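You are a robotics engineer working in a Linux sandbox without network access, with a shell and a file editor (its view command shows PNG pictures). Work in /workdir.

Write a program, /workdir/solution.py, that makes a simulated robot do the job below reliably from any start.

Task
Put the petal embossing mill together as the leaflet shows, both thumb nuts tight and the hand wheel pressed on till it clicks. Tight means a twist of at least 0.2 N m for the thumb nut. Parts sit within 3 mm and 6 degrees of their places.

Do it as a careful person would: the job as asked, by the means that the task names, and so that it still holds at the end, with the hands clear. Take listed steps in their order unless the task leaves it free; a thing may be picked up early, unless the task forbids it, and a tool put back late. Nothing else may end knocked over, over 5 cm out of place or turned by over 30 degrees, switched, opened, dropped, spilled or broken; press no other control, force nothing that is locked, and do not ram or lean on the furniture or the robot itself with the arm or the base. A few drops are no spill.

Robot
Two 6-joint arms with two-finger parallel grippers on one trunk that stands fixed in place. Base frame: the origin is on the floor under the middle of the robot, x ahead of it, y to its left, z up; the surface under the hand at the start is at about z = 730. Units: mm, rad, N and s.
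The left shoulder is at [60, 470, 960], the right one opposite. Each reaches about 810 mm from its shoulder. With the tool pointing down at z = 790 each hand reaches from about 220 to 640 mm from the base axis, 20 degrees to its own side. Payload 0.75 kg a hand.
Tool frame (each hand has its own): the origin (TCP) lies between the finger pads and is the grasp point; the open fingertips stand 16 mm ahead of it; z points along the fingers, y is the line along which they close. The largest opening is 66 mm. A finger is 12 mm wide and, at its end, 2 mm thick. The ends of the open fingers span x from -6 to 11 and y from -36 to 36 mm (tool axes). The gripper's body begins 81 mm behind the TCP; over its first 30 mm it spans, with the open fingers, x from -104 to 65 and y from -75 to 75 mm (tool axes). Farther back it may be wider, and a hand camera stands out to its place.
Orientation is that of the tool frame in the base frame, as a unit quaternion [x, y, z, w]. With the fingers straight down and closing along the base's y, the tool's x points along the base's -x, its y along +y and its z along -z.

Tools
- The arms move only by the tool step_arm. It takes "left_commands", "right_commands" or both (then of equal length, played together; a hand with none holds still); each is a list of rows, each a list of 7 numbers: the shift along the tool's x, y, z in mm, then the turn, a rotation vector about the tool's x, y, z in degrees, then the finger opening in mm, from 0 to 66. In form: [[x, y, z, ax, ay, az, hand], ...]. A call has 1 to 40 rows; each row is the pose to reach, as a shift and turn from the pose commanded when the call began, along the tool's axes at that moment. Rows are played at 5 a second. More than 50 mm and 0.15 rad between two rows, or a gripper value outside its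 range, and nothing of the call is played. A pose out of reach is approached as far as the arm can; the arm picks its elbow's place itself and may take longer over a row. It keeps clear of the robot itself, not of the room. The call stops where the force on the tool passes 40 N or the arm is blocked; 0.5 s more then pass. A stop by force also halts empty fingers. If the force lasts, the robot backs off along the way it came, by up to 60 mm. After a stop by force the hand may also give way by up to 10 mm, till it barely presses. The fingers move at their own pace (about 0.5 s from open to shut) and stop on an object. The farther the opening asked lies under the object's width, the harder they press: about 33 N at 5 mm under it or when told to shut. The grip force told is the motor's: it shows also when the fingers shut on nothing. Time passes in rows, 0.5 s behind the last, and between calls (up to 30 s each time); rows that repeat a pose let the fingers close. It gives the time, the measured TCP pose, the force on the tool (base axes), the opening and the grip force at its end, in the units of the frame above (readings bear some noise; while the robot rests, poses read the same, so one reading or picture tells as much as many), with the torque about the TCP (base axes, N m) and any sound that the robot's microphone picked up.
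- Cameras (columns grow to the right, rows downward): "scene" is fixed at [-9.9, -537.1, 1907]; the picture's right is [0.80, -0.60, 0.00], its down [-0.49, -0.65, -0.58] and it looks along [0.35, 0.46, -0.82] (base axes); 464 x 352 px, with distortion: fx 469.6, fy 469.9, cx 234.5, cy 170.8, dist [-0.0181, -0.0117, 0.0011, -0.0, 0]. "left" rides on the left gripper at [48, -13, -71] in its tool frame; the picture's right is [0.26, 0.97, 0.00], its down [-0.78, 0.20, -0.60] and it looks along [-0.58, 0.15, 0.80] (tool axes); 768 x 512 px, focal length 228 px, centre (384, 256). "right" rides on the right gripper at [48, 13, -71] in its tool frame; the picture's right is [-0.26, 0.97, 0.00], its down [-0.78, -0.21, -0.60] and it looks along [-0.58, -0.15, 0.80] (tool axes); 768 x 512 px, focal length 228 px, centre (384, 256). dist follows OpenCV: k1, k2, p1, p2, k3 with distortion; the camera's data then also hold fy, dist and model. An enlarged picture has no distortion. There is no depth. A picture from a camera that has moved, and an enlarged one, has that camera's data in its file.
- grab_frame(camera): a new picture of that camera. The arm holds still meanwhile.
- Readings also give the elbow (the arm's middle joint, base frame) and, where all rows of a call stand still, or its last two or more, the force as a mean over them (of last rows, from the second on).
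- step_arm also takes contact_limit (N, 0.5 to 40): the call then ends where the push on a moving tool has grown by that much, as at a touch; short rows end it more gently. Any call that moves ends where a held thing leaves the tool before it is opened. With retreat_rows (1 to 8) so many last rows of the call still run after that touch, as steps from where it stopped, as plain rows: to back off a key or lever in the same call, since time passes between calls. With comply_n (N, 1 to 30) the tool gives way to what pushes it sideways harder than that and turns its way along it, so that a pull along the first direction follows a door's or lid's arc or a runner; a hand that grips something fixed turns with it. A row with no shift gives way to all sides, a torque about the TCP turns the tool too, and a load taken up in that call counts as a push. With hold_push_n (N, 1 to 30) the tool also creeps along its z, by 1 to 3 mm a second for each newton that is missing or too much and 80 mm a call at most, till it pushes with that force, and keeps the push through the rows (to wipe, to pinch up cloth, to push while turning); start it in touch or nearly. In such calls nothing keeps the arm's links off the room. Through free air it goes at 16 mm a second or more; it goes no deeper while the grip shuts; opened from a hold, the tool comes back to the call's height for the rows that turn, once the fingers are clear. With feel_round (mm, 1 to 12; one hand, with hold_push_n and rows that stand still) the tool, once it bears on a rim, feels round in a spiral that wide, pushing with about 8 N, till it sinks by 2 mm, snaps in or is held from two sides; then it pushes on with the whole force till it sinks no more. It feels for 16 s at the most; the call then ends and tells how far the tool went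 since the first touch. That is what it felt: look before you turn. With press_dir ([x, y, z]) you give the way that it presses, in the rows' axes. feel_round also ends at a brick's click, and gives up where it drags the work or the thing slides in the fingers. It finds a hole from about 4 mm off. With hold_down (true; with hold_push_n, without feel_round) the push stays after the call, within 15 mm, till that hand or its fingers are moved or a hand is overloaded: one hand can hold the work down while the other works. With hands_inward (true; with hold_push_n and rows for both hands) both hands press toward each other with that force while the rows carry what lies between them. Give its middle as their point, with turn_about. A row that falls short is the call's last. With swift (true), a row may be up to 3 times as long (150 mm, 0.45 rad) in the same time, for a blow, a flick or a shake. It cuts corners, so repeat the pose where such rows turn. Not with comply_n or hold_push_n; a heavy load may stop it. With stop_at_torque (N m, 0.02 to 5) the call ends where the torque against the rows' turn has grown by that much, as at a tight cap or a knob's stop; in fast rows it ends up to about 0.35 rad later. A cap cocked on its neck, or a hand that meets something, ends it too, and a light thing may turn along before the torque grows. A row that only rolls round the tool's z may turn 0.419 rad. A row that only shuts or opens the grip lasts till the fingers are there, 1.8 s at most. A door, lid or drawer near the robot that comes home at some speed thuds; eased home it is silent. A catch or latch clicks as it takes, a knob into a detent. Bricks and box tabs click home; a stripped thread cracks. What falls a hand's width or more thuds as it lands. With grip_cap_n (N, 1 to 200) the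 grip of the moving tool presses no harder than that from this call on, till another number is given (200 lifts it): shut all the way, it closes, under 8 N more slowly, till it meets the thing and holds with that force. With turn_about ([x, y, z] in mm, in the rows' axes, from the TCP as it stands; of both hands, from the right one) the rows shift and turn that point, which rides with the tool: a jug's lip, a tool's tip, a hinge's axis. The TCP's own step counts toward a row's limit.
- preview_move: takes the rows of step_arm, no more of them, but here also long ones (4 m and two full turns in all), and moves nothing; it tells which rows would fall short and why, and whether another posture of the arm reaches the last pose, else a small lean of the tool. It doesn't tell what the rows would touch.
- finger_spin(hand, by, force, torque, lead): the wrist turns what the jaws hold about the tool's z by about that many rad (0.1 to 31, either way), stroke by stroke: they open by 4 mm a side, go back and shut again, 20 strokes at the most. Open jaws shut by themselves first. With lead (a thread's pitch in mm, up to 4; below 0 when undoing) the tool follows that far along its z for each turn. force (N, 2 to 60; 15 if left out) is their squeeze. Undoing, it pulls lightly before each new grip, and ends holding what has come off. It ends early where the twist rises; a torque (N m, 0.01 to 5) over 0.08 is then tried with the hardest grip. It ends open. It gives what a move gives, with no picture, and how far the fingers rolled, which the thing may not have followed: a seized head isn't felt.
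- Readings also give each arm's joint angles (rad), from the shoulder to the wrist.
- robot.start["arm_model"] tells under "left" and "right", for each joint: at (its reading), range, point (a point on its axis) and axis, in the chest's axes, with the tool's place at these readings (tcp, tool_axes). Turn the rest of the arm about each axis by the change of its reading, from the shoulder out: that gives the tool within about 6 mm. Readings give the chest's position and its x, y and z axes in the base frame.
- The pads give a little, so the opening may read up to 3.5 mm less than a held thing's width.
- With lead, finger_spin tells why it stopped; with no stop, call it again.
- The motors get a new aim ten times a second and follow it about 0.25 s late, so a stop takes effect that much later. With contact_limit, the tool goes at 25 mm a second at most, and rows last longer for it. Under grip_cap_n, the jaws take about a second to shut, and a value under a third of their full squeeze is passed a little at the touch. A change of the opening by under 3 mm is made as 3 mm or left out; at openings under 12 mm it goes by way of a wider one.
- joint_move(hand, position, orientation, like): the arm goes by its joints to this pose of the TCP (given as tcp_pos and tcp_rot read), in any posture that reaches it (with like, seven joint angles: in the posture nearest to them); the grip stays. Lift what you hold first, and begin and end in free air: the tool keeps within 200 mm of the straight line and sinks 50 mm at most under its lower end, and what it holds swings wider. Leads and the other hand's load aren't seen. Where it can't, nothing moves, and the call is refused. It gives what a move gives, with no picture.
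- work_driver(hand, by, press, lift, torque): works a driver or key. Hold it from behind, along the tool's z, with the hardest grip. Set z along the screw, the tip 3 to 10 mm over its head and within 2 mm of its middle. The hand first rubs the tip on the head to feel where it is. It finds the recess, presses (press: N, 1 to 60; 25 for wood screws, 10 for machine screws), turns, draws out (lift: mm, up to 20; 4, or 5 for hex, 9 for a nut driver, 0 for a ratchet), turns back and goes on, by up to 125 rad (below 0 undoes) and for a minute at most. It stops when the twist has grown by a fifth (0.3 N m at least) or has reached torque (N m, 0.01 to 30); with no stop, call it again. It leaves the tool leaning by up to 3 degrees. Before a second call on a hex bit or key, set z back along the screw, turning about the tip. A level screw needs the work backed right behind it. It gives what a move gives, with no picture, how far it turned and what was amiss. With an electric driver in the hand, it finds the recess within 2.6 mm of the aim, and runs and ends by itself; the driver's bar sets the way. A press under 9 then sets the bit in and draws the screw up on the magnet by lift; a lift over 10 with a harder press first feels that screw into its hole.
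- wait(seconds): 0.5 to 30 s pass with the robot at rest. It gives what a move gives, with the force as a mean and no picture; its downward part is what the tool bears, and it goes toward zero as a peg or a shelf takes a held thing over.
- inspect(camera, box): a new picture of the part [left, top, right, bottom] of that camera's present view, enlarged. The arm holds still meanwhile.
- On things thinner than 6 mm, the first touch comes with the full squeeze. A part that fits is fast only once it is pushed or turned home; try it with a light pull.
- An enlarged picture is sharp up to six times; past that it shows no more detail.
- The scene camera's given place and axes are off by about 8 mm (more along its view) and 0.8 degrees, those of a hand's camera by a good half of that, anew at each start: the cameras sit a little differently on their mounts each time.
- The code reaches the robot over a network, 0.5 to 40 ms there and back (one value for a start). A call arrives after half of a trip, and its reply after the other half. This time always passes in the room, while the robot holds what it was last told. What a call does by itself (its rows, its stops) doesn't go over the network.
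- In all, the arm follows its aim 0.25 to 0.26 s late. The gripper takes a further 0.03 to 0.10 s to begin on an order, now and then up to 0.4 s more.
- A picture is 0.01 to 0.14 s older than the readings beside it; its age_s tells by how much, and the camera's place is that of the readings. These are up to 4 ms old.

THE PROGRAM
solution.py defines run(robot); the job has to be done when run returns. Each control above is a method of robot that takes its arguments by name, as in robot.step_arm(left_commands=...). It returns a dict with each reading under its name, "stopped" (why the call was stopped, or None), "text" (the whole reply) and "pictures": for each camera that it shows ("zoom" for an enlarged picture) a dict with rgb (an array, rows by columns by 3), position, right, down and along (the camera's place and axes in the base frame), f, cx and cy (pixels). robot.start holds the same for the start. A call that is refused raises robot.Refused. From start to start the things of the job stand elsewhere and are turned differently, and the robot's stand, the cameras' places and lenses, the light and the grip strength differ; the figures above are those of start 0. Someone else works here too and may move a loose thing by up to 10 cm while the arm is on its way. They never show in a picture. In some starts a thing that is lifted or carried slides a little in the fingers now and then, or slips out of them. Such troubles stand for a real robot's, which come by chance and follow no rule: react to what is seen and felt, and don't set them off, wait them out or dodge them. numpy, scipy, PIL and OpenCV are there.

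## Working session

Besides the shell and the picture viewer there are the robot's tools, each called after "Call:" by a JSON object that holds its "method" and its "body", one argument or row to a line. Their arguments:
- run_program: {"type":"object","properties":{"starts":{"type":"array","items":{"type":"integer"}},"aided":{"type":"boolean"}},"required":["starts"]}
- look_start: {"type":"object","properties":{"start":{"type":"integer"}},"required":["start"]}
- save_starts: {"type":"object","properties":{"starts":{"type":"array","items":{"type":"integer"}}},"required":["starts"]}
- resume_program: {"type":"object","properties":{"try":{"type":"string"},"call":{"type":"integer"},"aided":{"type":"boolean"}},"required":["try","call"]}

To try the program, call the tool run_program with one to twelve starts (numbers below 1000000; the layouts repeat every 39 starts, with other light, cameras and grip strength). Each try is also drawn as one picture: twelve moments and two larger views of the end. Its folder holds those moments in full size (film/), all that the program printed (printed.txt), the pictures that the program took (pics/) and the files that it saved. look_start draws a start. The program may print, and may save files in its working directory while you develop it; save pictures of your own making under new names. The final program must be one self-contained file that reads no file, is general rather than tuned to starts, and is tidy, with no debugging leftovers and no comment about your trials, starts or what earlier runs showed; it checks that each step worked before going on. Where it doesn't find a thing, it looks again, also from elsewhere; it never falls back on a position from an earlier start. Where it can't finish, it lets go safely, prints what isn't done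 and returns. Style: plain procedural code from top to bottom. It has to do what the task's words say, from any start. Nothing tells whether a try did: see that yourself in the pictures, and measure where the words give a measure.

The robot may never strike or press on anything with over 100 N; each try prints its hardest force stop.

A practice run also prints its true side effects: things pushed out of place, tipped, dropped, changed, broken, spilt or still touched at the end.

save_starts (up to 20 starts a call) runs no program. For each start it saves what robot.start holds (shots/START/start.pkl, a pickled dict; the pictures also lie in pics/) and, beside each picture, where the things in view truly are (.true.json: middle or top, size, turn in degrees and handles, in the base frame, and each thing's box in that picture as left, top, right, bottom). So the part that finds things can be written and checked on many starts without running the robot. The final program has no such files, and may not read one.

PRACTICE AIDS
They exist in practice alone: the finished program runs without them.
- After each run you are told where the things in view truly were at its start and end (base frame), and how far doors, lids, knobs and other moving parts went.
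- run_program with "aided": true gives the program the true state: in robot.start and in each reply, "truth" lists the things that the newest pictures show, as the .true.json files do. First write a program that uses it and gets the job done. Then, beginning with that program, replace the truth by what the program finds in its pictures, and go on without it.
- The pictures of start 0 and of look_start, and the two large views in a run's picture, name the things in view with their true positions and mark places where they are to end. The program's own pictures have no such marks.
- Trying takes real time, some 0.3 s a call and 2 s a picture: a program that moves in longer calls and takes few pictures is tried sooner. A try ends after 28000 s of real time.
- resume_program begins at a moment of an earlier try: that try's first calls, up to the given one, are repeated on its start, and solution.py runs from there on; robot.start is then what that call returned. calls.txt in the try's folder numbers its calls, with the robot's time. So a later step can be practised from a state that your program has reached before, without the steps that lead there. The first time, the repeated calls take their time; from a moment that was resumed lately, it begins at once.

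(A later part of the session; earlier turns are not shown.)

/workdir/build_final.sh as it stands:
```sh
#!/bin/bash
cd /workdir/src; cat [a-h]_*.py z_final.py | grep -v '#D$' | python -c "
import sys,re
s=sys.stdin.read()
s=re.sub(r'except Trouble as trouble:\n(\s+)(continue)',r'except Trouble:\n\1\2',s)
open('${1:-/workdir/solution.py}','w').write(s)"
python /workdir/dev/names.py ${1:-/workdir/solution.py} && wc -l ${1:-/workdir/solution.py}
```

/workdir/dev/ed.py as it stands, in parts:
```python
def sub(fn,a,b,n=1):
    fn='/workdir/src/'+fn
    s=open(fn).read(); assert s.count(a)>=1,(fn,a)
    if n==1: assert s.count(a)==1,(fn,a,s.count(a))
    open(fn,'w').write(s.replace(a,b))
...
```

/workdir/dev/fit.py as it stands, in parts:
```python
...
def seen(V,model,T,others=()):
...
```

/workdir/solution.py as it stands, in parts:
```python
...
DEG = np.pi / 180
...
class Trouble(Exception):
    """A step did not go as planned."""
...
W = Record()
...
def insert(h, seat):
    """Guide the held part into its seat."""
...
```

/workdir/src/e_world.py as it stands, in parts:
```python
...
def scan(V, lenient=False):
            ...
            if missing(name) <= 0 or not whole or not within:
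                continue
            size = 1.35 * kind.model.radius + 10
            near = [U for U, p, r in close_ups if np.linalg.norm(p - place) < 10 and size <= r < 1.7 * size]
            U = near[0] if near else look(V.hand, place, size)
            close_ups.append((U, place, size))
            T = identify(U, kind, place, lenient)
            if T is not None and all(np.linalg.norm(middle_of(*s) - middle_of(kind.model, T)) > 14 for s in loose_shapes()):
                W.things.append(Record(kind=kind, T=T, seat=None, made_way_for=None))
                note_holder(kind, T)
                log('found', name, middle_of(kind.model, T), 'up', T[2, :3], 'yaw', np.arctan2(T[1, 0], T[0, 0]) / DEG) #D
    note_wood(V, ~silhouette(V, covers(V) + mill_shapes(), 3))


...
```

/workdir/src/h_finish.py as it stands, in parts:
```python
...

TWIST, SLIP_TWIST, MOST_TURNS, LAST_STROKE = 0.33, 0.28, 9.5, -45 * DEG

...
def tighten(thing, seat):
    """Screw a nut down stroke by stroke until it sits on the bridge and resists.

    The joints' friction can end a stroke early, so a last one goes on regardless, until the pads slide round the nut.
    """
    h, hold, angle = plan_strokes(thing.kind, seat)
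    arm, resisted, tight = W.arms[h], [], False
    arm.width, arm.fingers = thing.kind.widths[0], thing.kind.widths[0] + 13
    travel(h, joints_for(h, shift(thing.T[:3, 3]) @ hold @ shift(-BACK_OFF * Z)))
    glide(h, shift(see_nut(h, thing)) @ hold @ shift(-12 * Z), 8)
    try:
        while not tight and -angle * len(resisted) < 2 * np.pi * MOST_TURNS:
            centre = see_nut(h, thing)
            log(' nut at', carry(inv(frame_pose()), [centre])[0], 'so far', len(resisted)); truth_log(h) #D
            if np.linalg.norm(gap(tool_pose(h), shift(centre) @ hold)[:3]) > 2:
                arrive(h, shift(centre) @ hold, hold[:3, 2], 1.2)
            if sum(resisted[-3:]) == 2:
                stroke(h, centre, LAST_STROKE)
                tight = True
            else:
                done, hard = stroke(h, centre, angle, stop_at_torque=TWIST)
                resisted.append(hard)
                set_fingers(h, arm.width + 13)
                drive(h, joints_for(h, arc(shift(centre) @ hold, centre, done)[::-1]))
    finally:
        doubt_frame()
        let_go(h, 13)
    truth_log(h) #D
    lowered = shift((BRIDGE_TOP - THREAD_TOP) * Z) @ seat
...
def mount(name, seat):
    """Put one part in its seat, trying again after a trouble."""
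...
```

```bash
cd /workdir; python3 - <<'EOF'
import sys; sys.path.insert(0,'/workdir/dev')
from ed import *
sub('h_finish.py','TWIST, SLIP_TWIST, MOST_TURNS, LAST_STROKE = 0.33, 0.28, 9.5, -45 * DEG','TWIST, SLIP_TWIST, MOST_TURNS, SHORT_STROKE = 0.33, 0.28, 10.5, -45 * DEG')
sub('h_finish.py','''    The joints' friction can end a stroke early, so a last one goes on regardless, until the pads slide round the nut.
''','''    Once it has resisted, the strokes are short, since a long one on a tight nut can drag the mill along.
    The joints' friction can end a stroke early, so a last one goes on regardless, until the pads slide round the nut.
''')
sub('h_finish.py','''    arm, resisted, tight = W.arms[h], [], False
''','''    arm, tight = W.arms[h], False
    resisted = thing.resisted = [True] if any(thing.resisted) else []
''')
sub('h_finish.py','''            if sum(resisted[-3:]) == 2:
                stroke(h, centre, LAST_STROKE)''','''            if sum(resisted[-4:]) == 2:
                stroke(h, centre, SHORT_STROKE)''')
sub('h_finish.py','done, hard = stroke(h, centre, angle, stop_at_torque=TWIST)','done, hard = stroke(h, centre, SHORT_STROKE if any(resisted[-3:]) else angle, stop_at_torque=TWIST)')
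sub('e_world.py','Record(kind=kind, T=T, seat=None, made_way_for=None)','Record(kind=kind, T=T, seat=None, made_way_for=None, resisted=[])')
EOF
./build_final.sh; awk 'length>130' solution.py; diff dev/sol_046.py solution.py; cat > /tmp/mock.py <<'EOF'
exec(open('/workdir/solution.py').read())
W.arms={'left':Record(width=0,fingers=0,held=None,trim=np.zeros((2,6)))}
nut=Record(kind=Record(widths=[26.4],name='thumb nut'),T=np.eye(4),resisted=[],seat=None)
plan_strokes=lambda k,s:('left',np.eye(4),-np.pi)
travel=glide=arrive=set_fingers=drive=doubt_frame=let_go=back_out=lambda *a,**k:None
joints_for=lambda h,T:T; see_nut=lambda h,t:np.zeros(3); tool_pose=lambda h:np.eye(4); check_seat=lambda *a:True; put_in=lambda n,s:nut
for script in ([0]*12+[1,1],[0]*12+[1,0,0,1],[0]*12+[1,0,0,0,1,1],[0]*12+[1,'T',1],[0,0,1]+[0]*12+[1,1],[0]*3+['T']+[0]*9+[1,1]):
    it=iter(script); seen=[]; nut.resisted=[]
    def stroke(h,c,a,**o):
        seen.append(f'{-a/DEG:.0f}'+('' if o else '!'))
        r=next(it) if o else 1
        if r=='T': raise Trouble('test')
        return a,bool(r)
    mount('thumb nut',np.eye(4)); print(' '.join(seen))
EOF
python3 /tmp/mock.py
```

```text
attributes never set: set()
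2180 /workdir/solution.py
1254c1254
<                 W.things.append(Record(kind=kind, T=T, seat=None, made_way_for=None))
---
>                 W.things.append(Record(kind=kind, T=T, seat=None, made_way_for=None, resisted=[]))
2050c2050
< TWIST, SLIP_TWIST, MOST_TURNS, LAST_STROKE = 0.33, 0.28, 9.5, -45 * DEG
---
> TWIST, SLIP_TWIST, MOST_TURNS, SHORT_STROKE = 0.33, 0.28, 10.5, -45 * DEG
2083a2084
>     Once it has resisted, the strokes are short, since a long one on a tight nut can drag the mill along.
2087c2088,2089
<     arm, resisted, tight = W.arms[h], [], False
---
>     arm, tight = W.arms[h], False
>     resisted = thing.resisted = [True] if any(thing.resisted) else []
2096,2097c2098,2099
<             if sum(resisted[-3:]) == 2:
<                 stroke(h, centre, LAST_STROKE)
---
>             if sum(resisted[-4:]) == 2:
>                 stroke(h, centre, SHORT_STROKE)
2100c2102
<                 done, hard = stroke(h, centre, angle, stop_at_torque=TWIST)
---
>                 done, hard = stroke(h, centre, SHORT_STROKE if any(resisted[-3:]) else angle, stop_at_torque=TWIST)
180 180 180 180 180 180 180 180 180 180 180 180 180 45 45!
180 180 180 180 180 180 180 180 180 180 180 180 180 45 45 45 45!
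180 180 180 180 180 180 180 180 180 180 180 180 180 45 45 45 180 45 45!
Trying again, as test.
180 180 180 180 180 180 180 180 180 180 180 180 180 45 45 45!
180 180 180 45 45 45 180 180 180 180 180 180 180 180 180 180 45 45!
Trying again, as test.
180 180 180 180 180 180 180 180 180 180 180 180 180 180 45 45!
```

Call:
{"method": "run_program", "body": {
  "starts": [406,396,401,417,424,414,421,394,409,391,403,422]
}}

```text
start 406: the program ran to its end; ended at 1181 s after 749 calls; force stops 0; side effects: none; picture: runs/047_start406/film.png
truly, at the start (base frame, mm): rubber roller middle [290.0, 410.0, 763.0], turned 137.0 degrees; brass vein roller middle [290.0, -160.0, 763.0], turned 178.0 degrees; bearing block middle [375.0, 347.0, 755.0], turned 66.0 degrees; pressure block middle [536.0, 126.0, 747.0], turned 81.0 degrees; bearing block middle [330.0, 255.0, 755.0], turned -35.0 degrees; pressure block middle [200.0, 74.0, 744.0], turned -125.0 degrees; bridge plate middle [470.0, 400.0, 753.0], turned -90.0 degrees; feed table middle [531.0, -194.0, 761.0], turned -51.0 degrees; thumb nut middle [368.0, 461.0, 746.0], turned 124.0 degrees; thumb nut middle [428.0, -163.0, 746.0], turned 180.0 degrees; hand wheel middle [450.0, -206.0, 773.0], turned 90.0 degrees; teal painting shirt middle [472.0, -629.0, 762.0], its own corners (two of the hem, then the upper outer ends) [[551.0, -625.0, 731.0], [479.0, -633.0, 731.0], [423.0, -531.0, 731.0], [527.0, -706.0, 731.0]], the middle of its top edge [388.0, -607.0, 735.0], 20% lying open; mill frame middle [396.0, 130.0, 806.0], turned -90.0 degrees; purple craft board middle [380.0, 130.0, 751.0], turned -90.0 degrees
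truly, at the end (base frame, mm): rubber roller middle [408.0, 122.0, 797.0], turned -1.0 degrees; brass vein roller middle [409.0, 132.0, 833.0], turned -2.0 degrees; bearing block middle [411.0, 193.0, 822.0], turned 88.0 degrees; pressure block middle [407.0, 69.0, 846.0], turned 88.0 degrees; bearing block middle [407.0, 69.0, 822.0], turned 88.0 degrees; pressure block middle [411.0, 193.0, 846.0], turned 89.0 degrees; bridge plate middle [409.0, 131.0, 859.0], turned -92.0 degrees; feed table middle [353.0, 132.0, 801.0], turned 88.0 degrees; thumb nut middle [429.0, 193.0, 870.0], turned 65.0 degrees; thumb nut middle [388.0, 70.0, 870.0], turned -75.0 degrees; hand wheel middle [406.0, 40.0, 797.0], turned -1.0 degrees; teal painting shirt middle [472.0, -629.0, 762.0], its own corners (two of the hem, then the upper outer ends) [[551.0, -625.0, 731.0], [479.0, -633.0, 731.0], [423.0, -531.0, 731.0], [527.0, -706.0, 731.0]], the middle of its top edge [388.0, -607.0, 735.0], 20% lying open; mill frame middle [395.0, 131.0, 806.0], turned -91.0 degrees; purple craft board middle [380.0, 130.0, 751.0], turned -90.0 degrees
The mill is put together.

start 396: the program ran to its end; ended at 1139 s after 740 calls; force stops 0; side effects: none; picture: runs/047_start396/film.png
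truly, at the start (base frame, mm): rubber roller middle [340.0, 310.0, 763.0], turned 126.0 degrees; brass vein roller middle [340.0, -260.0, 763.0], turned 166.0 degrees; bearing block middle [345.0, -43.0, 755.0], turned 105.0 degrees; pressure block middle [298.0, 101.0, 747.0], turned -39.0 degrees; bearing block middle [596.0, -194.0, 755.0], turned -19.0 degrees; pressure block middle [480.0, -98.0, 747.0], turned -179.0 degrees; bridge plate middle [520.0, 300.0, 753.0], turned -90.0 degrees; feed table middle [580.0, -265.0, 761.0], turned -75.0 degrees; thumb nut middle [391.0, -82.0, 746.0], turned -8.0 degrees; thumb nut middle [350.0, -363.0, 746.0], turned 24.0 degrees; hand wheel middle [500.0, -306.0, 773.0], turned 90.0 degrees; mill frame middle [446.0, 30.0, 806.0], turned -90.0 degrees; purple craft board middle [430.0, 30.0, 751.0], turned -90.0 degrees
truly, at the end (base frame, mm): rubber roller middle [461.0, 22.0, 797.0], turned 1.0 degrees; brass vein roller middle [461.0, 32.0, 833.0], turned 1.0 degrees; bearing block middle [460.0, 94.0, 822.0], turned 91.0 degrees; pressure block middle [460.0, 94.0, 846.0], turned -89.0 degrees; bearing block middle [462.0, -30.0, 822.0], turned -89.0 degrees; pressure block middle [462.0, -30.0, 846.0], turned 91.0 degrees; bridge plate middle [461.0, 30.0, 859.0], turned -89.0 degrees; feed table middle [405.0, 30.0, 801.0], turned -89.0 degrees; thumb nut middle [479.0, 93.0, 870.0], turned -57.0 degrees; thumb nut middle [443.0, -31.0, 870.0], turned -146.0 degrees; hand wheel middle [462.0, -60.0, 797.0], turned 1.0 degrees; teal painting shirt middle [522.0, -729.0, 762.0], its own corners (two of the hem, then the upper outer ends) [[601.0, -725.0, 731.0], [529.0, -733.0, 731.0], [473.0, -631.0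, 731.0], [577.0, -806.0, 731.0]], the middle of its top edge [438.0, -707.0, 735.0], 20% lying open
The mill is put together.

start 401: the program ran to its end; ended at 1138 s after 798 calls; force stops 0; side effects: none; picture: runs/047_start401/film.png
truly, at the start (base frame, mm): rubber roller middle [390.0, 410.0, 763.0], turned 117.0 degrees; brass vein roller middle [390.0, -160.0, 763.0], turned 173.0 degrees; bearing block middle [482.0, 448.0, 755.0], turned 30.0 degrees; pressure block middle [383.0, 205.0, 747.0], turned -121.0 degrees; bearing block middle [621.0, -252.0, 755.0], turned -113.0 degrees; pressure block middle [549.0, -154.0, 747.0], turned -118.0 degrees; bridge plate middle [570.0, 400.0, 753.0], turned -90.0 degrees; feed table middle [347.0, 66.0, 761.0], turned -89.0 degrees; thumb nut middle [429.0, -21.0, 746.0], turned 168.0 degrees; thumb nut middle [511.0, 16.0, 746.0], turned -104.0 degrees; hand wheel middle [550.0, -206.0, 773.0], turned 90.0 degrees; mill frame middle [496.0, 130.0, 806.0], turned -90.0 degrees; purple craft board middle [480.0, 130.0, 751.0], turned -90.0 degrees
truly, at the end (base frame, mm): rubber roller middle [510.0, 120.0, 797.0], turned 1.0 degrees; brass vein roller middle [510.0, 128.0, 833.0], turned 1.0 degrees; bearing block middle [510.0, 191.0, 822.0], turned 91.0 degrees; pressure block middle [509.0, 191.0, 846.0], turned -89.0 degrees; bearing block middle [511.0, 67.0, 822.0], turned 91.0 degrees; pressure block middle [511.0, 67.0, 846.0], turned 91.0 degrees; bridge plate middle [511.0, 129.0, 859.0], turned -89.0 degrees; feed table middle [454.0, 128.0, 801.0], turned -89.0 degrees; thumb nut middle [528.0, 191.0, 870.0], turned 150.0 degrees; thumb nut middle [492.0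, 67.0, 870.0], turned -144.0 degrees; hand wheel middle [511.0, 38.0, 797.0], turned 1.0 degrees; teal painting shirt middle [572.0, -629.0, 762.0], its own corners (two of the hem, then the upper outer ends) [[651.0, -625.0, 731.0], [579.0, -633.0, 731.0], [523.0, -531.0, 731.0], [627.0, -706.0, 731.0]], the middle of its top edge [488.0, -607.0, 735.0], 20% lying open; mill frame middle [496.0, 129.0, 806.0], turned -89.0 degrees; purple craft board middle [480.0, 130.0, 751.0], turned -90.0 degrees
The mill is put together.

start 417: the program ran to its end; ended at 1299 s after 818 calls; force stops 0; side effects: none; picture: runs/047_start417/film.png
truly, at the start (base frame, mm): rubber roller middle [290.0, 360.0, 763.0], turned 137.0 degrees; brass vein roller middle [290.0, -210.0, 763.0], turned -179.0 degrees; bearing block middle [386.0, 391.0, 755.0], turned 25.0 degrees; pressure block middle [288.0, -12.0, 747.0], turned -147.0 degrees; bearing block middle [497.0, 166.0, 755.0], turned -29.0 degrees; pressure block middle [530.0, -212.0, 747.0], turned 135.0 degrees; bridge plate middle [470.0, 350.0, 753.0], turned -90.0 degrees; feed table middle [394.0, -154.0, 761.0], turned -73.0 degrees; thumb nut middle [505.0, 230.0, 746.0], turned -67.0 degrees; thumb nut middle [196.0, -20.0, 742.0], turned -91.0 degrees; hand wheel middle [450.0, -256.0, 773.0], turned 90.0 degrees; mill frame middle [396.0, 80.0, 806.0], turned -90.0 degrees; purple craft board middle [380.0, 80.0, 751.0], turned -90.0 degrees; embossing mill leaflet middle [698.0, 102.0, 863.0], turned -83.0 degrees
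truly, at the end (base frame, mm): rubber roller middle [409.0, 75.0, 797.0], turned 3.0 degrees; brass vein roller middle [409.0, 85.0, 833.0], turned 3.0 degrees; bearing block middle [406.0, 146.0, 822.0], turned 93.0 degrees; pressure block middle [406.0, 146.0, 846.0], turned -87.0 degrees; bearing block middle [412.0, 22.0, 822.0], turned 93.0 degrees; pressure block middle [412.0, 23.0, 846.0], turned 93.0 degrees; bridge plate middle [409.0, 84.0, 859.0], turned -87.0 degrees; feed table middle [353.0, 81.0, 801.0], turned -87.0 degrees; thumb nut middle [425.0, 147.0, 870.0], turned -94.0 degrees; thumb nut middle [393.0, 21.0, 870.0], turned 83.0 degrees; hand wheel middle [413.0, -7.0, 797.0], turned 3.0 degrees; teal painting shirt middle [472.0, -679.0, 762.0], its own corners (two of the hem, then the upper outer ends) [[551.0, -675.0, 731.0], [479.0, -683.0, 731.0], [423.0, -581.0, 731.0], [527.0, -756.0, 731.0]], the middle of its top edge [388.0, -657.0, 735.0], 20% lying open; mill frame middle [395.0, 83.0, 806.0], turned -87.0 degrees
Trying again, as the feed table lies differently now.
The mill is put together.

start 424: the program ran to its end; ended at 1128 s after 745 calls; force stops 0; side effects: none; picture: runs/047_start424/film.png
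truly, at the start (base frame, mm): rubber roller middle [290.0, 461.0, 763.0], turned 133.0 degrees; brass vein roller middle [290.0, -110.0, 763.0], turned -179.0 degrees; bearing block middle [351.0, 517.0, 755.0], turned -25.0 degrees; pressure block middle [227.0, 541.0, 747.0], turned 146.0 degrees; bearing block middle [218.0, 33.0, 755.0], turned -110.0 degrees; pressure block middle [247.0, -148.0, 747.0], turned 161.0 degrees; bridge plate middle [470.0, 450.0, 753.0], turned -90.0 degrees; feed table middle [515.0, 27.0, 761.0], turned -16.0 degrees; thumb nut middle [524.0, 234.0, 746.0], turned -158.0 degrees; thumb nut middle [257.0, 162.0, 746.0], turned -47.0 degrees; hand wheel middle [450.0, -156.0, 773.0], turned 90.0 degrees; mill frame middle [396.0, 180.0, 806.0], turned -90.0 degrees; purple craft board middle [380.0, 180.0, 751.0], turned -90.0 degrees
truly, at the end (base frame, mm): rubber roller middle [408.0, 172.0, 797.0], turned -1.0 degrees; brass vein roller middle [408.0, 180.0, 833.0], turned -1.0 degrees; bearing block middle [410.0, 243.0, 822.0], turned -91.0 degrees; pressure block middle [410.0, 243.0, 846.0], turned 89.0 degrees; bearing block middle [407.0, 119.0, 822.0], turned 89.0 degrees; pressure block middle [407.0, 119.0, 846.0], turned 89.0 degrees; bridge plate middle [408.0, 180.0, 859.0], turned 89.0 degrees; feed table middle [352.0, 182.0, 801.0], turned 89.0 degrees; thumb nut middle [428.0, 243.0, 870.0], turned 161.0 degrees; thumb nut middle [388.0, 119.0, 870.0], turned 31.0 degrees; hand wheel middle [406.0, 90.0, 797.0], turned -1.0 degrees; teal painting shirt middle [472.0, -579.0, 762.0], its own corners (two of the hem, then the upper outer ends) [[551.0, -574.0, 731.0], [479.0, -583.0, 731.0], [423.0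, -481.0, 731.0], [527.0, -656.0, 731.0]], the middle of its top edge [388.0, -557.0, 735.0], 20% lying open; mill frame middle [394.0, 181.0, 806.0], turned -91.0 degrees; purple craft board middle [380.0, 180.0, 751.0], turned -90.0 degrees; embossing mill leaflet middle [701.0, 280.0, 863.0], turned -89.0 degrees
Trying again, as the pressure block is not where it was.
The mill is put together.

start 414: the program ran to its end; ended at 1346 s after 850 calls; force stops 0; side effects: none; picture: runs/047_start414/film.png
truly, at the start (base frame, mm): rubber roller middle [340.0, 410.0, 763.0], turned 117.0 degrees; brass vein roller middle [340.0, -160.0, 763.0], turned 168.0 degrees; bearing block middle [262.0, 41.0, 755.0], turned 122.0 degrees; pressure block middle [249.0, 436.0, 743.0], turned 80.0 degrees; bearing block middle [507.0, -19.0, 755.0], turned 130.0 degrees; pressure block middle [616.0, -218.0, 739.0], turned -122.0 degrees; bridge plate middle [520.0, 400.0, 753.0], turned -90.0 degrees; feed table middle [272.0, -213.0, 761.0], turned -162.0 degrees; thumb nut middle [582.0, 144.0, 746.0], turned -150.0 degrees; thumb nut middle [370.0, -18.0, 746.0], turned 132.0 degrees; hand wheel middle [500.0, -206.0, 773.0], turned 90.0 degrees; mill frame middle [446.0, 130.0, 806.0], turned -90.0 degrees; purple craft board middle [430.0, 130.0, 751.0], turned -90.0 degrees; embossing mill leaflet middle [763.0, 91.0, 863.0], turned -100.0 degrees
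truly, at the end (base frame, mm): rubber roller middle [459.0, 123.0, 797.0], turned 0.0 degrees; brass vein roller middle [459.0, 131.0, 833.0], turned 174.0 degrees; bearing block middle [459.0, 193.0, 822.0], turned -90.0 degrees; pressure block middle [459.0, 194.0, 846.0], turned -90.0 degrees; bearing block middle [460.0, 69.0, 822.0], turned -90.0 degrees; bridge plate middle [460.0, 132.0, 859.0], turned -90.0 degrees; feed table middle [403.0, 131.0, 801.0], turned -90.0 degrees; thumb nut middle [478.0, 194.0, 870.0], turned -44.0 degrees; thumb nut middle [440.0, 70.0, 870.0], turned 104.0 degrees; hand wheel middle [459.0, 40.0, 797.0], turned 0.0 degrees; teal painting shirt middle [522.0, -629.0, 762.0], its own corners (two of the hem, then the upper outer ends) [[601.0, -625.0, 731.0], [529.0, -633.0, 731.0], [473.0, -531.0, 731.0], [577.0, -706.0, 731.0]], the middle of its top edge [438.0, -607.0, 735.0], 20% lying open; mill frame middle [445.0, 132.0, 806.0], turned -90.0 degrees; purple craft board middle [430.0, 131.0, 751.0], turned -90.0 degrees
Trying again, as the bridge plate has shifted in the fingers.
Trying again, as the bridge plate lies differently now.
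The mill is put together.

start 421: the program ran to its end; ended at 1166 s after 734 calls; force stops 0; side effects: none; picture: runs/047_start421/film.png
truly, at the start (base frame, mm): rubber roller middle [290.0, 361.0, 763.0], turned 131.0 degrees; brass vein roller middle [290.0, -210.0, 763.0], turned -177.0 degrees; bearing block middle [494.0, 152.0, 755.0], turned 87.0 degrees; pressure block middle [460.0, 243.0, 747.0], turned -76.0 degrees; bearing block middle [363.0, 187.0, 755.0], turned 64.0 degrees; pressure block middle [256.0, -107.0, 747.0], turned 165.0 degrees; bridge plate middle [470.0, 350.0, 753.0], turned -90.0 degrees; feed table middle [466.0, -100.0, 761.0], turned -170.0 degrees; thumb nut middle [379.0, 346.0, 746.0], turned 23.0 degrees; thumb nut middle [293.0, 0.0, 746.0], turned 143.0 degrees; hand wheel middle [450.0, -256.0, 773.0], turned 90.0 degrees; mill frame middle [396.0, 80.0, 806.0], turned -90.0 degrees; purple craft board middle [380.0, 80.0, 751.0], turned -90.0 degrees; embossing mill leaflet middle [687.0, -6.0, 863.0], turned -97.0 degrees
truly, at the end (base frame, mm): rubber roller middle [411.0, 72.0, 797.0], turned 0.0 degrees; brass vein roller middle [410.0, 81.0, 833.0], turned 1.0 degrees; bearing block middle [411.0, 18.0, 822.0], turned 91.0 degrees; bearing block middle [410.0, 143.0, 822.0], turned 91.0 degrees; pressure block middle [411.0, 19.0, 846.0], turned -90.0 degrees; bridge plate middle [411.0, 80.0, 859.0], turned -90.0 degrees; feed table middle [355.0, 80.0, 801.0], turned 90.0 degrees; thumb nut middle [429.0, 143.0, 870.0], turned -38.0 degrees; thumb nut middle [392.0, 19.0, 870.0], turned 117.0 degrees; hand wheel middle [411.0, -11.0, 797.0], turned 0.0 degrees; teal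 painting shirt middle [472.0, -679.0, 762.0], its own corners (two of the hem, then the upper outer ends) [[551.0, -674.0, 731.0], [479.0, -683.0, 731.0], [423.0, -581.0, 731.0], [527.0, -756.0, 731.0]], the middle of its top edge [388.0, -657.0, 735.0], 20% lying open; mill frame middle [397.0, 81.0, 806.0], turned -89.0 degrees
The mill is put together.

start 394: the program ran to its end; ended at 1368 s after 839 calls; force stops 0; side effects: none; picture: runs/047_start394/film.png
truly, at the start (base frame, mm): rubber roller middle [290.0, 460.0, 763.0], turned 140.0 degrees; brass vein roller middle [290.0, -110.0, 763.0], turned 179.0 degrees; bearing block middle [526.0, 237.0, 755.0], turned 0.0 degrees; bearing block middle [287.0, 191.0, 755.0], turned -123.0 degrees; pressure block middle [350.0, -114.0, 747.0], turned 93.0 degrees; bridge plate middle [470.0, 450.0, 753.0], turned -90.0 degrees; feed table middle [505.0, -59.0, 761.0], turned 178.0 degrees; thumb nut middle [525.0, 174.0, 746.0], turned -45.0 degrees; thumb nut middle [366.0, 296.0, 746.0], turned -71.0 degrees; hand wheel middle [450.0, -156.0, 773.0], turned 90.0 degrees; mill frame middle [396.0, 180.0, 806.0], turned -90.0 degrees; purple craft board middle [380.0, 180.0, 751.0], turned -90.0 degrees; embossing mill leaflet middle [699.0, 97.0, 863.0], turned -97.0 degrees
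truly, at the end (base frame, mm): rubber roller middle [411.0, 171.0, 797.0], turned -1.0 degrees; brass vein roller middle [412.0, 179.0, 833.0], turned 176.0 degrees; bearing block middle [413.0, 241.0, 822.0], turned 89.0 degrees; pressure block middle [405.0, 272.0, 748.0], turned 170.0 degrees; bearing block middle [410.0, 117.0, 822.0], turned -91.0 degrees; bridge plate middle [412.0, 179.0, 859.0], turned -91.0 degrees; feed table middle [356.0, 180.0, 801.0], turned -92.0 degrees; thumb nut middle [391.0, 118.0, 870.0], turned -103.0 degrees; thumb nut middle [432.0, 241.0, 870.0], turned 126.0 degrees; hand wheel middle [409.0, 88.0, 797.0], turned -1.0 degrees; teal painting shirt middle [472.0, -579.0, 762.0], its own corners (two of the hem, then the upper outer ends) [[551.0, -575.0, 731.0], [479.0, -583.0, 731.0], [423.0, -481.0, 731.0], [527.0, -656.0, 731.0]], the middle of its top edge [388.0, -557.0, 735.0], 20% lying open; mill frame middle [397.0, 180.0, 806.0], turned -91.0 degrees; purple craft board middle [381.0, 180.0, 751.0], turned -90.0 degrees
Trying again, as the pressure block lies differently now.
Trying again, as the fingers missed the feed table.
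Trying again, as the feed table is not where it was.
The mill is put together.

start 409: the program ran to its end; ended at 1060 s after 695 calls; force stops 0; side effects: none; picture: runs/047_start409/film.png
truly, at the start (base frame, mm): rubber roller middle [390.0, 460.0, 763.0], turned 119.0 degrees; brass vein roller middle [390.0, -110.0, 763.0], turned 175.0 degrees; bearing block middle [359.0, 231.0, 755.0], turned 23.0 degrees; pressure block middle [507.0, 424.0, 747.0], turned -77.0 degrees; bearing block middle [583.0, 297.0, 755.0], turned 128.0 degrees; pressure block middle [302.0, 143.0, 744.0], turned 98.0 degrees; bridge plate middle [570.0, 450.0, 753.0], turned -90.0 degrees; feed table middle [641.0, -165.0, 761.0], turned -94.0 degrees; thumb nut middle [336.0, 433.0, 746.0], turned -84.0 degrees; thumb nut middle [312.0, -62.0, 746.0], turned -17.0 degrees; hand wheel middle [550.0, -156.0, 773.0], turned 90.0 degrees; mill frame middle [496.0, 180.0, 806.0], turned -90.0 degrees; purple craft board middle [480.0, 180.0, 751.0], turned -90.0 degrees
truly, at the end (base frame, mm): rubber roller middle [507.0, 172.0, 797.0], turned -1.0 degrees; brass vein roller middle [508.0, 180.0, 833.0], turned -1.0 degrees; bearing block middle [507.0, 119.0, 822.0], turned 89.0 degrees; pressure block middle [508.0, 242.0, 846.0], turned -90.0 degrees; bearing block middle [508.0, 243.0, 822.0], turned 89.0 degrees; pressure block middle [507.0, 119.0, 846.0], turned -91.0 degrees; bridge plate middle [507.0, 180.0, 859.0], turned -91.0 degrees; feed table middle [452.0, 181.0, 801.0], turned 89.0 degrees; thumb nut middle [527.0, 242.0, 870.0], turned -130.0 degrees; thumb nut middle [488.0, 119.0, 870.0], turned -32.0 degrees; hand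 wheel middle [506.0, 89.0, 797.0], turned -1.0 degrees; teal painting shirt middle [572.0, -579.0, 762.0], its own corners (two of the hem, then the upper outer ends) [[651.0, -575.0, 731.0], [579.0, -583.0, 731.0], [523.0, -481.0, 731.0], [627.0, -656.0, 731.0]], the middle of its top edge [488.0, -557.0, 735.0], 20% lying open; mill frame middle [493.0, 181.0, 806.0], turned -91.0 degrees; purple craft board middle [480.0, 180.0, 751.0], turned -90.0 degrees
Trying again, as the feed table is not where it was.
The mill is put together.

start 391: the program ran to its end; ended at 1302 s after 877 calls; force stops 1, the hardest at 40 N; side effects: none; picture: runs/047_start391/film.png
truly, at the start (base frame, mm): rubber roller middle [390.0, 360.0, 763.0], turned 126.0 degrees; brass vein roller middle [390.0, -210.0, 763.0], turned 177.0 degrees; bearing block middle [289.0, 15.0, 739.0], turned 122.0 degrees; pressure block middle [328.0, 298.0, 747.0], turned 21.0 degrees; bearing block middle [349.0, 140.0, 755.0], turned -121.0 degrees; pressure block middle [586.0, -309.0, 747.0], turned 21.0 degrees; bridge plate middle [570.0, 350.0, 753.0], turned -90.0 degrees; feed table middle [599.0, -128.0, 761.0], turned 30.0 degrees; thumb nut middle [462.0, 203.0, 746.0], turned -171.0 degrees; thumb nut middle [392.0, -61.0, 746.0], turned 126.0 degrees; hand wheel middle [550.0, -256.0, 773.0], turned 90.0 degrees; mill frame middle [496.0, 80.0, 806.0], turned -90.0 degrees; purple craft board middle [480.0, 80.0, 751.0], turned -90.0 degrees
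truly, at the end (base frame, mm): rubber roller middle [511.0, 71.0, 797.0], turned 1.0 degrees; brass vein roller middle [512.0, 79.0, 833.0], turned 178.0 degrees; bearing block middle [512.0, 17.0, 822.0], turned -89.0 degrees; pressure block middle [510.0, 141.0, 846.0], turned -89.0 degrees; bearing block middle [511.0, 142.0, 822.0], turned -89.0 degrees; pressure block middle [511.0, 17.0, 846.0], turned -89.0 degrees; bridge plate middle [510.0, 79.0, 859.0], turned 91.0 degrees; feed table middle [455.0, 79.0, 801.0], turned 90.0 degrees; thumb nut middle [529.0, 142.0, 870.0], turned 134.0 degrees; thumb nut middle [493.0, 18.0, 870.0], turned 110.0 degrees; hand wheel middle [512.0, -11.0, 797.0], turned 1.0 degrees; teal painting shirt middle [572.0, -679.0, 762.0], its own corners (two of the hem, then the upper outer ends) [[651.0, -675.0, 731.0], [579.0, -683.0, 731.0], [523.0, -581.0, 731.0], [627.0, -756.0, 731.0]], the middle of its top edge [488.0, -657.0, 735.0], 20% lying open
Trying again, as the left arm was stopped: stopped (left hand): the force on the tool passed its limit at 40 N (the readings are from after the stop); the commanded pose is now the measured one.
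The mill is put together.

start 403: the program ran to its end; ended at 1327 s after 860 calls; force stops 0; side effects: none; picture: runs/047_start403/film.png
truly, at the start (base frame, mm): rubber roller middle [390.0, 310.0, 763.0], turned 114.0 degrees; brass vein roller middle [390.0, -260.0, 763.0], turned -166.0 degrees; pressure block middle [596.0, 191.0, 747.0], turned -130.0 degrees; bearing block middle [456.0, 218.0, 755.0], turned -58.0 degrees; pressure block middle [539.0, -121.0, 747.0], turned 41.0 degrees; bridge plate middle [570.0, 300.0, 753.0], turned -90.0 degrees; feed table middle [313.0, -186.0, 761.0], turned -162.0 degrees; thumb nut middle [509.0, 326.0, 746.0], turned 115.0 degrees; thumb nut middle [384.0, 165.0, 746.0], turned -24.0 degrees; hand wheel middle [550.0, -306.0, 773.0], turned 90.0 degrees; mill frame middle [496.0, 30.0, 806.0], turned -90.0 degrees; purple craft board middle [480.0, 30.0, 751.0], turned -90.0 degrees
truly, at the end (base frame, mm): rubber roller middle [515.0, 21.0, 797.0], turned -2.0 degrees; brass vein roller middle [516.0, 30.0, 833.0], turned -2.0 degrees; bearing block middle [514.0, -33.0, 822.0], turned -92.0 degrees; pressure block middle [517.0, 91.0, 846.0], turned 88.0 degrees; bearing block middle [517.0, 91.0, 822.0], turned -92.0 degrees; pressure block middle [514.0, -32.0, 846.0], turned -92.0 degrees; bridge plate middle [515.0, 28.0, 859.0], turned -92.0 degrees; feed table middle [459.0, 31.0, 801.0], turned -92.0 degrees; thumb nut middle [536.0, 91.0, 870.0], turned -149.0 degrees; thumb nut middle [494.0, -32.0, 870.0], turned 179.0 degrees; hand wheel middle [513.0, -62.0, 797.0], turned -2.0 degrees; teal painting shirt middle [572.0, -729.0, 762.0], its own corners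 (two of the hem, then the upper outer ends) [[651.0, -725.0, 731.0], [579.0, -733.0, 731.0], [523.0, -631.0, 731.0], [627.0, -806.0, 731.0]], the middle of its top edge [488.0, -707.0, 735.0], 20% lying open
The mill is put together.

start 422: the program ran to its end; ended at 1345 s after 855 calls; force stops 0; side effects: none; picture: runs/047_start422/film.png
truly, at the start (base frame, mm): rubber roller middle [390.0, 361.0, 763.0], turned 111.0 degrees; brass vein roller middle [390.0, -210.0, 763.0], turned 172.0 degrees; bearing block middle [355.0, 161.0, 755.0], turned -30.0 degrees; pressure block middle [631.0, 372.0, 747.0], turned 114.0 degrees; bearing block middle [413.0, 222.0, 755.0], turned -143.0 degrees; pressure block middle [316.0, -241.0, 747.0], turned 152.0 degrees; bridge plate middle [570.0, 350.0, 753.0], turned -90.0 degrees; feed table middle [539.0, -89.0, 761.0], turned 0.0 degrees; thumb nut middle [360.0, 80.0, 746.0], turned 110.0 degrees; thumb nut middle [338.0, -114.0, 746.0], turned 90.0 degrees; hand wheel middle [550.0, -256.0, 773.0], turned 90.0 degrees; mill frame middle [496.0, 80.0, 806.0], turned -90.0 degrees; purple craft board middle [480.0, 80.0, 751.0], turned -90.0 degrees
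truly, at the end (base frame, mm): rubber roller middle [511.0, 71.0, 797.0], turned 0.0 degrees; brass vein roller middle [511.0, 80.0, 833.0], turned 0.0 degrees; bearing block middle [512.0, 18.0, 822.0], turned -90.0 degrees; pressure block middle [511.0, 141.0, 846.0], turned 90.0 degrees; bearing block middle [511.0, 141.0, 822.0], turned -90.0 degrees; bridge plate middle [512.0, 79.0, 859.0], turned -90.0 degrees; feed table middle [456.0, 79.0, 801.0], turned 90.0 degrees; thumb nut middle [530.0, 142.0, 870.0], turned 95.0 degrees; thumb nut middle [493.0, 18.0, 870.0], turned -99.0 degrees; hand wheel middle [512.0, -12.0, 797.0], turned 0.0 degrees; teal painting shirt middle [572.0, -679.0, 762.0], its own corners (two of the hem, then the upper outer ends) [[651.0, -674.0, 731.0], [579.0, -683.0, 731.0], [523.0, -581.0, 731.0], [627.0, -756.0, 731.0]], the middle of its top edge [488.0, -657.0, 735.0], 20% lying open
The mill is put together.
```

```bash
cd /workdir; ls runs/047_start394 runs/047_start394/pics | head -150; cat runs/047_start394/printed.txt
```

```text
runs/047_start394:
calls.txt
film
film.png
pics
printed.txt
solution.py

runs/047_start394/pics:
000_left.json
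000_left.png
000_right.json
000_right.png
000_scene.json
000_scene.png
007_right.json
007_right.png
008_zoom.json
008_zoom.png
011_right.json
011_right.png
012_zoom.json
012_zoom.png
015_right.json
015_right.png
016_zoom.json
016_zoom.png
020_left.json
020_left.png
021_zoom.json
021_zoom.png
024_left.json
024_left.png
025_zoom.json
025_zoom.png
029_left.json
029_left.png
030_zoom.json
030_zoom.png
031_zoom.json
031_zoom.png
032_zoom.json
032_zoom.png
034_zoom.json
034_zoom.png
035_zoom.json
035_zoom.png
038_left.json
038_left.png
039_zoom.json
039_zoom.png
043_right.json
043_right.png
044_zoom.json
044_zoom.png
045_zoom.json
045_zoom.png
046_zoom.json
046_zoom.png
047_zoom.json
047_zoom.png
048_zoom.json
048_zoom.png
052_left.json
052_left.png
053_zoom.json
053_zoom.png
054_zoom.json
054_zoom.png
058_left.json
058_left.png
061_left.json
061_left.png
062_zoom.json
062_zoom.png
067_right.json
067_right.png
068_zoom.json
068_zoom.png
069_zoom.json
069_zoom.png
070_zoom.json
070_zoom.png
071_zoom.json
071_zoom.png
072_zoom.json
072_zoom.png
076_left.json
076_left.png
081_right.json
081_right.png
087_left.json
087_left.png
088_zoom.json
088_zoom.png
090_left.json
090_left.png
091_zoom.json
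091_zoom.png
095_left.json
095_left.png
096_zoom.json
096_zoom.png
099_zoom.json
099_zoom.png
101_zoom.json
101_zoom.png
108_zoom.json
108_zoom.png
112_left.json
112_left.png
113_zoom.json
113_zoom.png
126_zoom.json
126_zoom.png
128_zoom.json
128_zoom.png
139_left.json
139_left.png
142_left.json
142_left.png
143_left.json
143_left.png
147_left.json
147_left.png
148_left.json
148_left.png
158_left.json
158_left.png
159_left.json
159_left.png
163_zoom.json
163_zoom.png
164_left.json
164_left.png
166_zoom.json
166_zoom.png
168_zoom.json
168_zoom.png
178_zoom.json
178_zoom.png
180_zoom.json
180_zoom.png
181_left.json
181_left.png
184_zoom.json
184_zoom.png
185_left.json
185_left.png
200_zoom.json
Trying again, as the pressure block lies differently now.
Trying again, as the fingers missed the feed table.
Trying again, as the feed table is not where it was.
The mill is put together.
```

View /workdir/runs/047_start394/film.png

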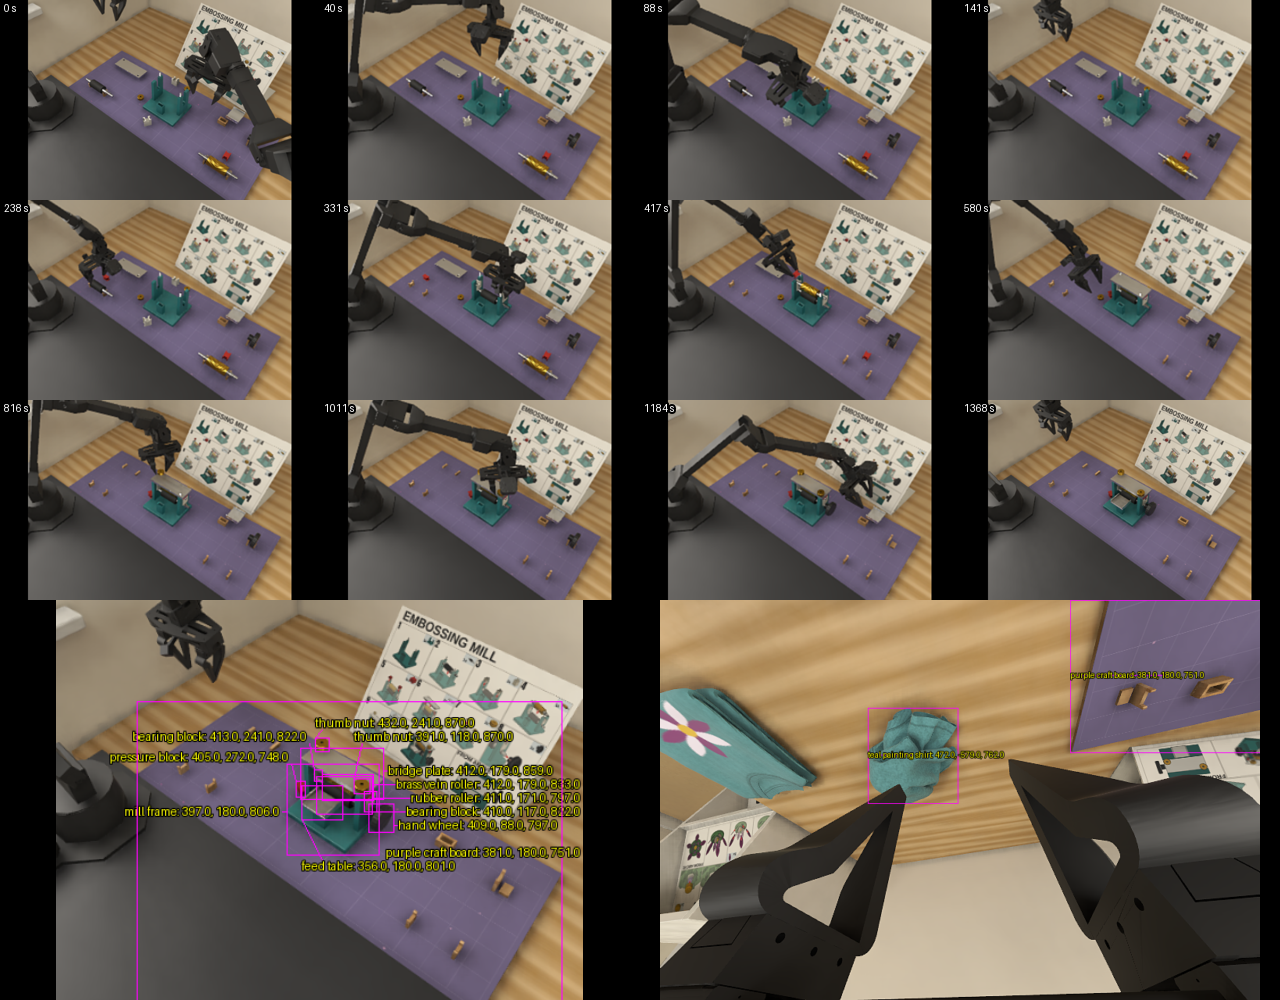

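```bash
cd /workdir; sed -n 150,300p runs/047_start394/calls.txt | cut -c1-170; ls runs/047_start394/pics | grep png | sort -n | awk -F_ '$1>=160 && $1<=330' | tr '\n' ' '
```

```text
150 282.9 s step_arm
151 282.9 s inspect
152 287.5 s step_arm
153 287.5 s inspect
154 287.6 s grab_frame
155 288.7 s joint_move
156 289.4 s joint_move
157 289.5 s inspect
158 289.5 s grab_frame
159 290.6 s joint_move
160 291.4 s joint_move
161 292.2 s joint_move
162 292.9 s joint_move
163 293.7 s joint_move
164 294.4 s joint_move
165 295.2 s joint_move
166 295.9 s joint_move
167 296.7 s joint_move
168 297.4 s joint_move
169 298.2 s joint_move
170 298.9 s joint_move
171 299.7 s joint_move
172 299.7 s inspect
173 299.7 s grab_frame
174 302.1 s step_arm
175 304.2 s step_arm
176 304.2 s inspect
177 304.3 s grab_frame
178 307.9 s step_arm
179 307.9 s inspect
180 309.6 s step_arm
181 309.6 s inspect
182 310.6 s joint_move
183 311.3 s joint_move
184 312.1 s joint_move
185 312.9 s joint_move
186 313.6 s joint_move
187 314.4 s joint_move
188 315.5 s step_arm
189 317.3 s step_arm
190 317.3 s inspect
191 320.5 s step_arm
192 320.5 s inspect
193 320.6 s grab_frame
194 321.7 s joint_move
195 322.5 s joint_move
196 322.5 s inspect
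197 322.6 s grab_frame
198 323.7 s joint_move
199 324.5 s joint_move
200 325.3 s joint_move
201 326.1 s joint_move
202 326.9 s joint_move
203 327.6 s joint_move
204 328.4 s joint_move
205 329.1 s joint_move
206 329.9 s joint_move
207 330.6 s joint_move
208 331.4 s joint_move
209 332.1 s joint_move
210 332.8 s joint_move
211 333.6 s joint_move
212 334.3 s joint_move
213 334.3 s inspect
214 334.4 s grab_frame
215 337.7 s step_arm
216 339.9 s step_arm
217 339.9 s inspect
218 339.9 s grab_frame
219 352.2 s step_arm
220 352.2 s inspect
221 353.9 s step_arm
222 354.0 s inspect
223 354.9 s joint_move
224 355.6 s joint_move
225 356.4 s joint_move
226 357.2 s joint_move
227 358.3 s step_arm
228 360.0 s step_arm
229 360.0 s grab_frame
230 368.6 s step_arm
231 368.6 s grab_frame
232 368.7 s grab_frame
233 369.9 s joint_move
234 370.7 s joint_move
235 372.0 s step_arm
236 372.0 s grab_frame
237 372.1 s grab_frame
238 373.2 s joint_move
239 374.0 s joint_move
240 374.8 s joint_move
241 375.6 s joint_move
242 376.4 s joint_move
243 377.1 s joint_move
244 377.9 s joint_move
245 378.6 s joint_move
246 379.3 s joint_move
247 379.4 s grab_frame
248 379.4 s grab_frame
249 381.9 s step_arm
250 384.1 s step_arm
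251 384.1 s inspect
252 384.1 s grab_frame
253 389.2 s step_arm
254 389.2 s inspect
255 396.0 s step_arm
256 396.0 s inspect
257 397.7 s step_arm
258 397.7 s inspect
259 398.6 s joint_move
260 399.4 s joint_move
261 400.1 s joint_move
262 400.9 s joint_move
263 401.7 s joint_move
264 402.4 s joint_move
265 403.2 s joint_move
266 404.0 s joint_move
267 404.8 s joint_move
268 405.5 s joint_move
269 406.6 s step_arm
270 408.4 s step_arm
271 408.4 s inspect
272 413.8 s step_arm
273 413.8 s inspect
274 413.8 s grab_frame
275 414.9 s joint_move
276 415.6 s joint_move
277 415.7 s inspect
278 415.7 s grab_frame
279 416.8 s joint_move
280 417.6 s joint_move
281 418.4 s joint_move
282 419.2 s joint_move
283 420.0 s joint_move
284 420.8 s joint_move
285 421.6 s joint_move
286 422.4 s joint_move
287 423.2 s joint_move
288 424.0 s joint_move
289 424.8 s joint_move
290 425.6 s joint_move
291 426.3 s joint_move
292 427.1 s joint_move
293 427.8 s joint_move
294 428.6 s joint_move
295 429.3 s joint_move
296 430.1 s joint_move
297 430.8 s joint_move
298 431.6 s joint_move
299 431.6 s inspect
300 431.6 s grab_frame
163_zoom.png 164_left.png 166_zoom.png 168_zoom.png 178_zoom.png 180_zoom.png 181_left.png 184_zoom.png 185_left.png 200_zoom.png 201_left.png 204_zoom.png 205_left.png 207_zoom.png 209_zoom.png 219_zoom.png 221_zoom.png 222_left.png 225_zoom.png 226_left.png 243_zoom.png 244_left.png 247_zoom.png 248_left.png 251_zoom.png 253_zoom.png 260_left.png 262_left.png 263_left.png 268_left.png 269_left.png 279_left.png 280_left.png 283_zoom.png 284_left.png 286_zoom.png 289_zoom.png 291_zoom.png 304_zoom.png 306_zoom.png 307_left.png 310_zoom.png 311_left.png 
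```

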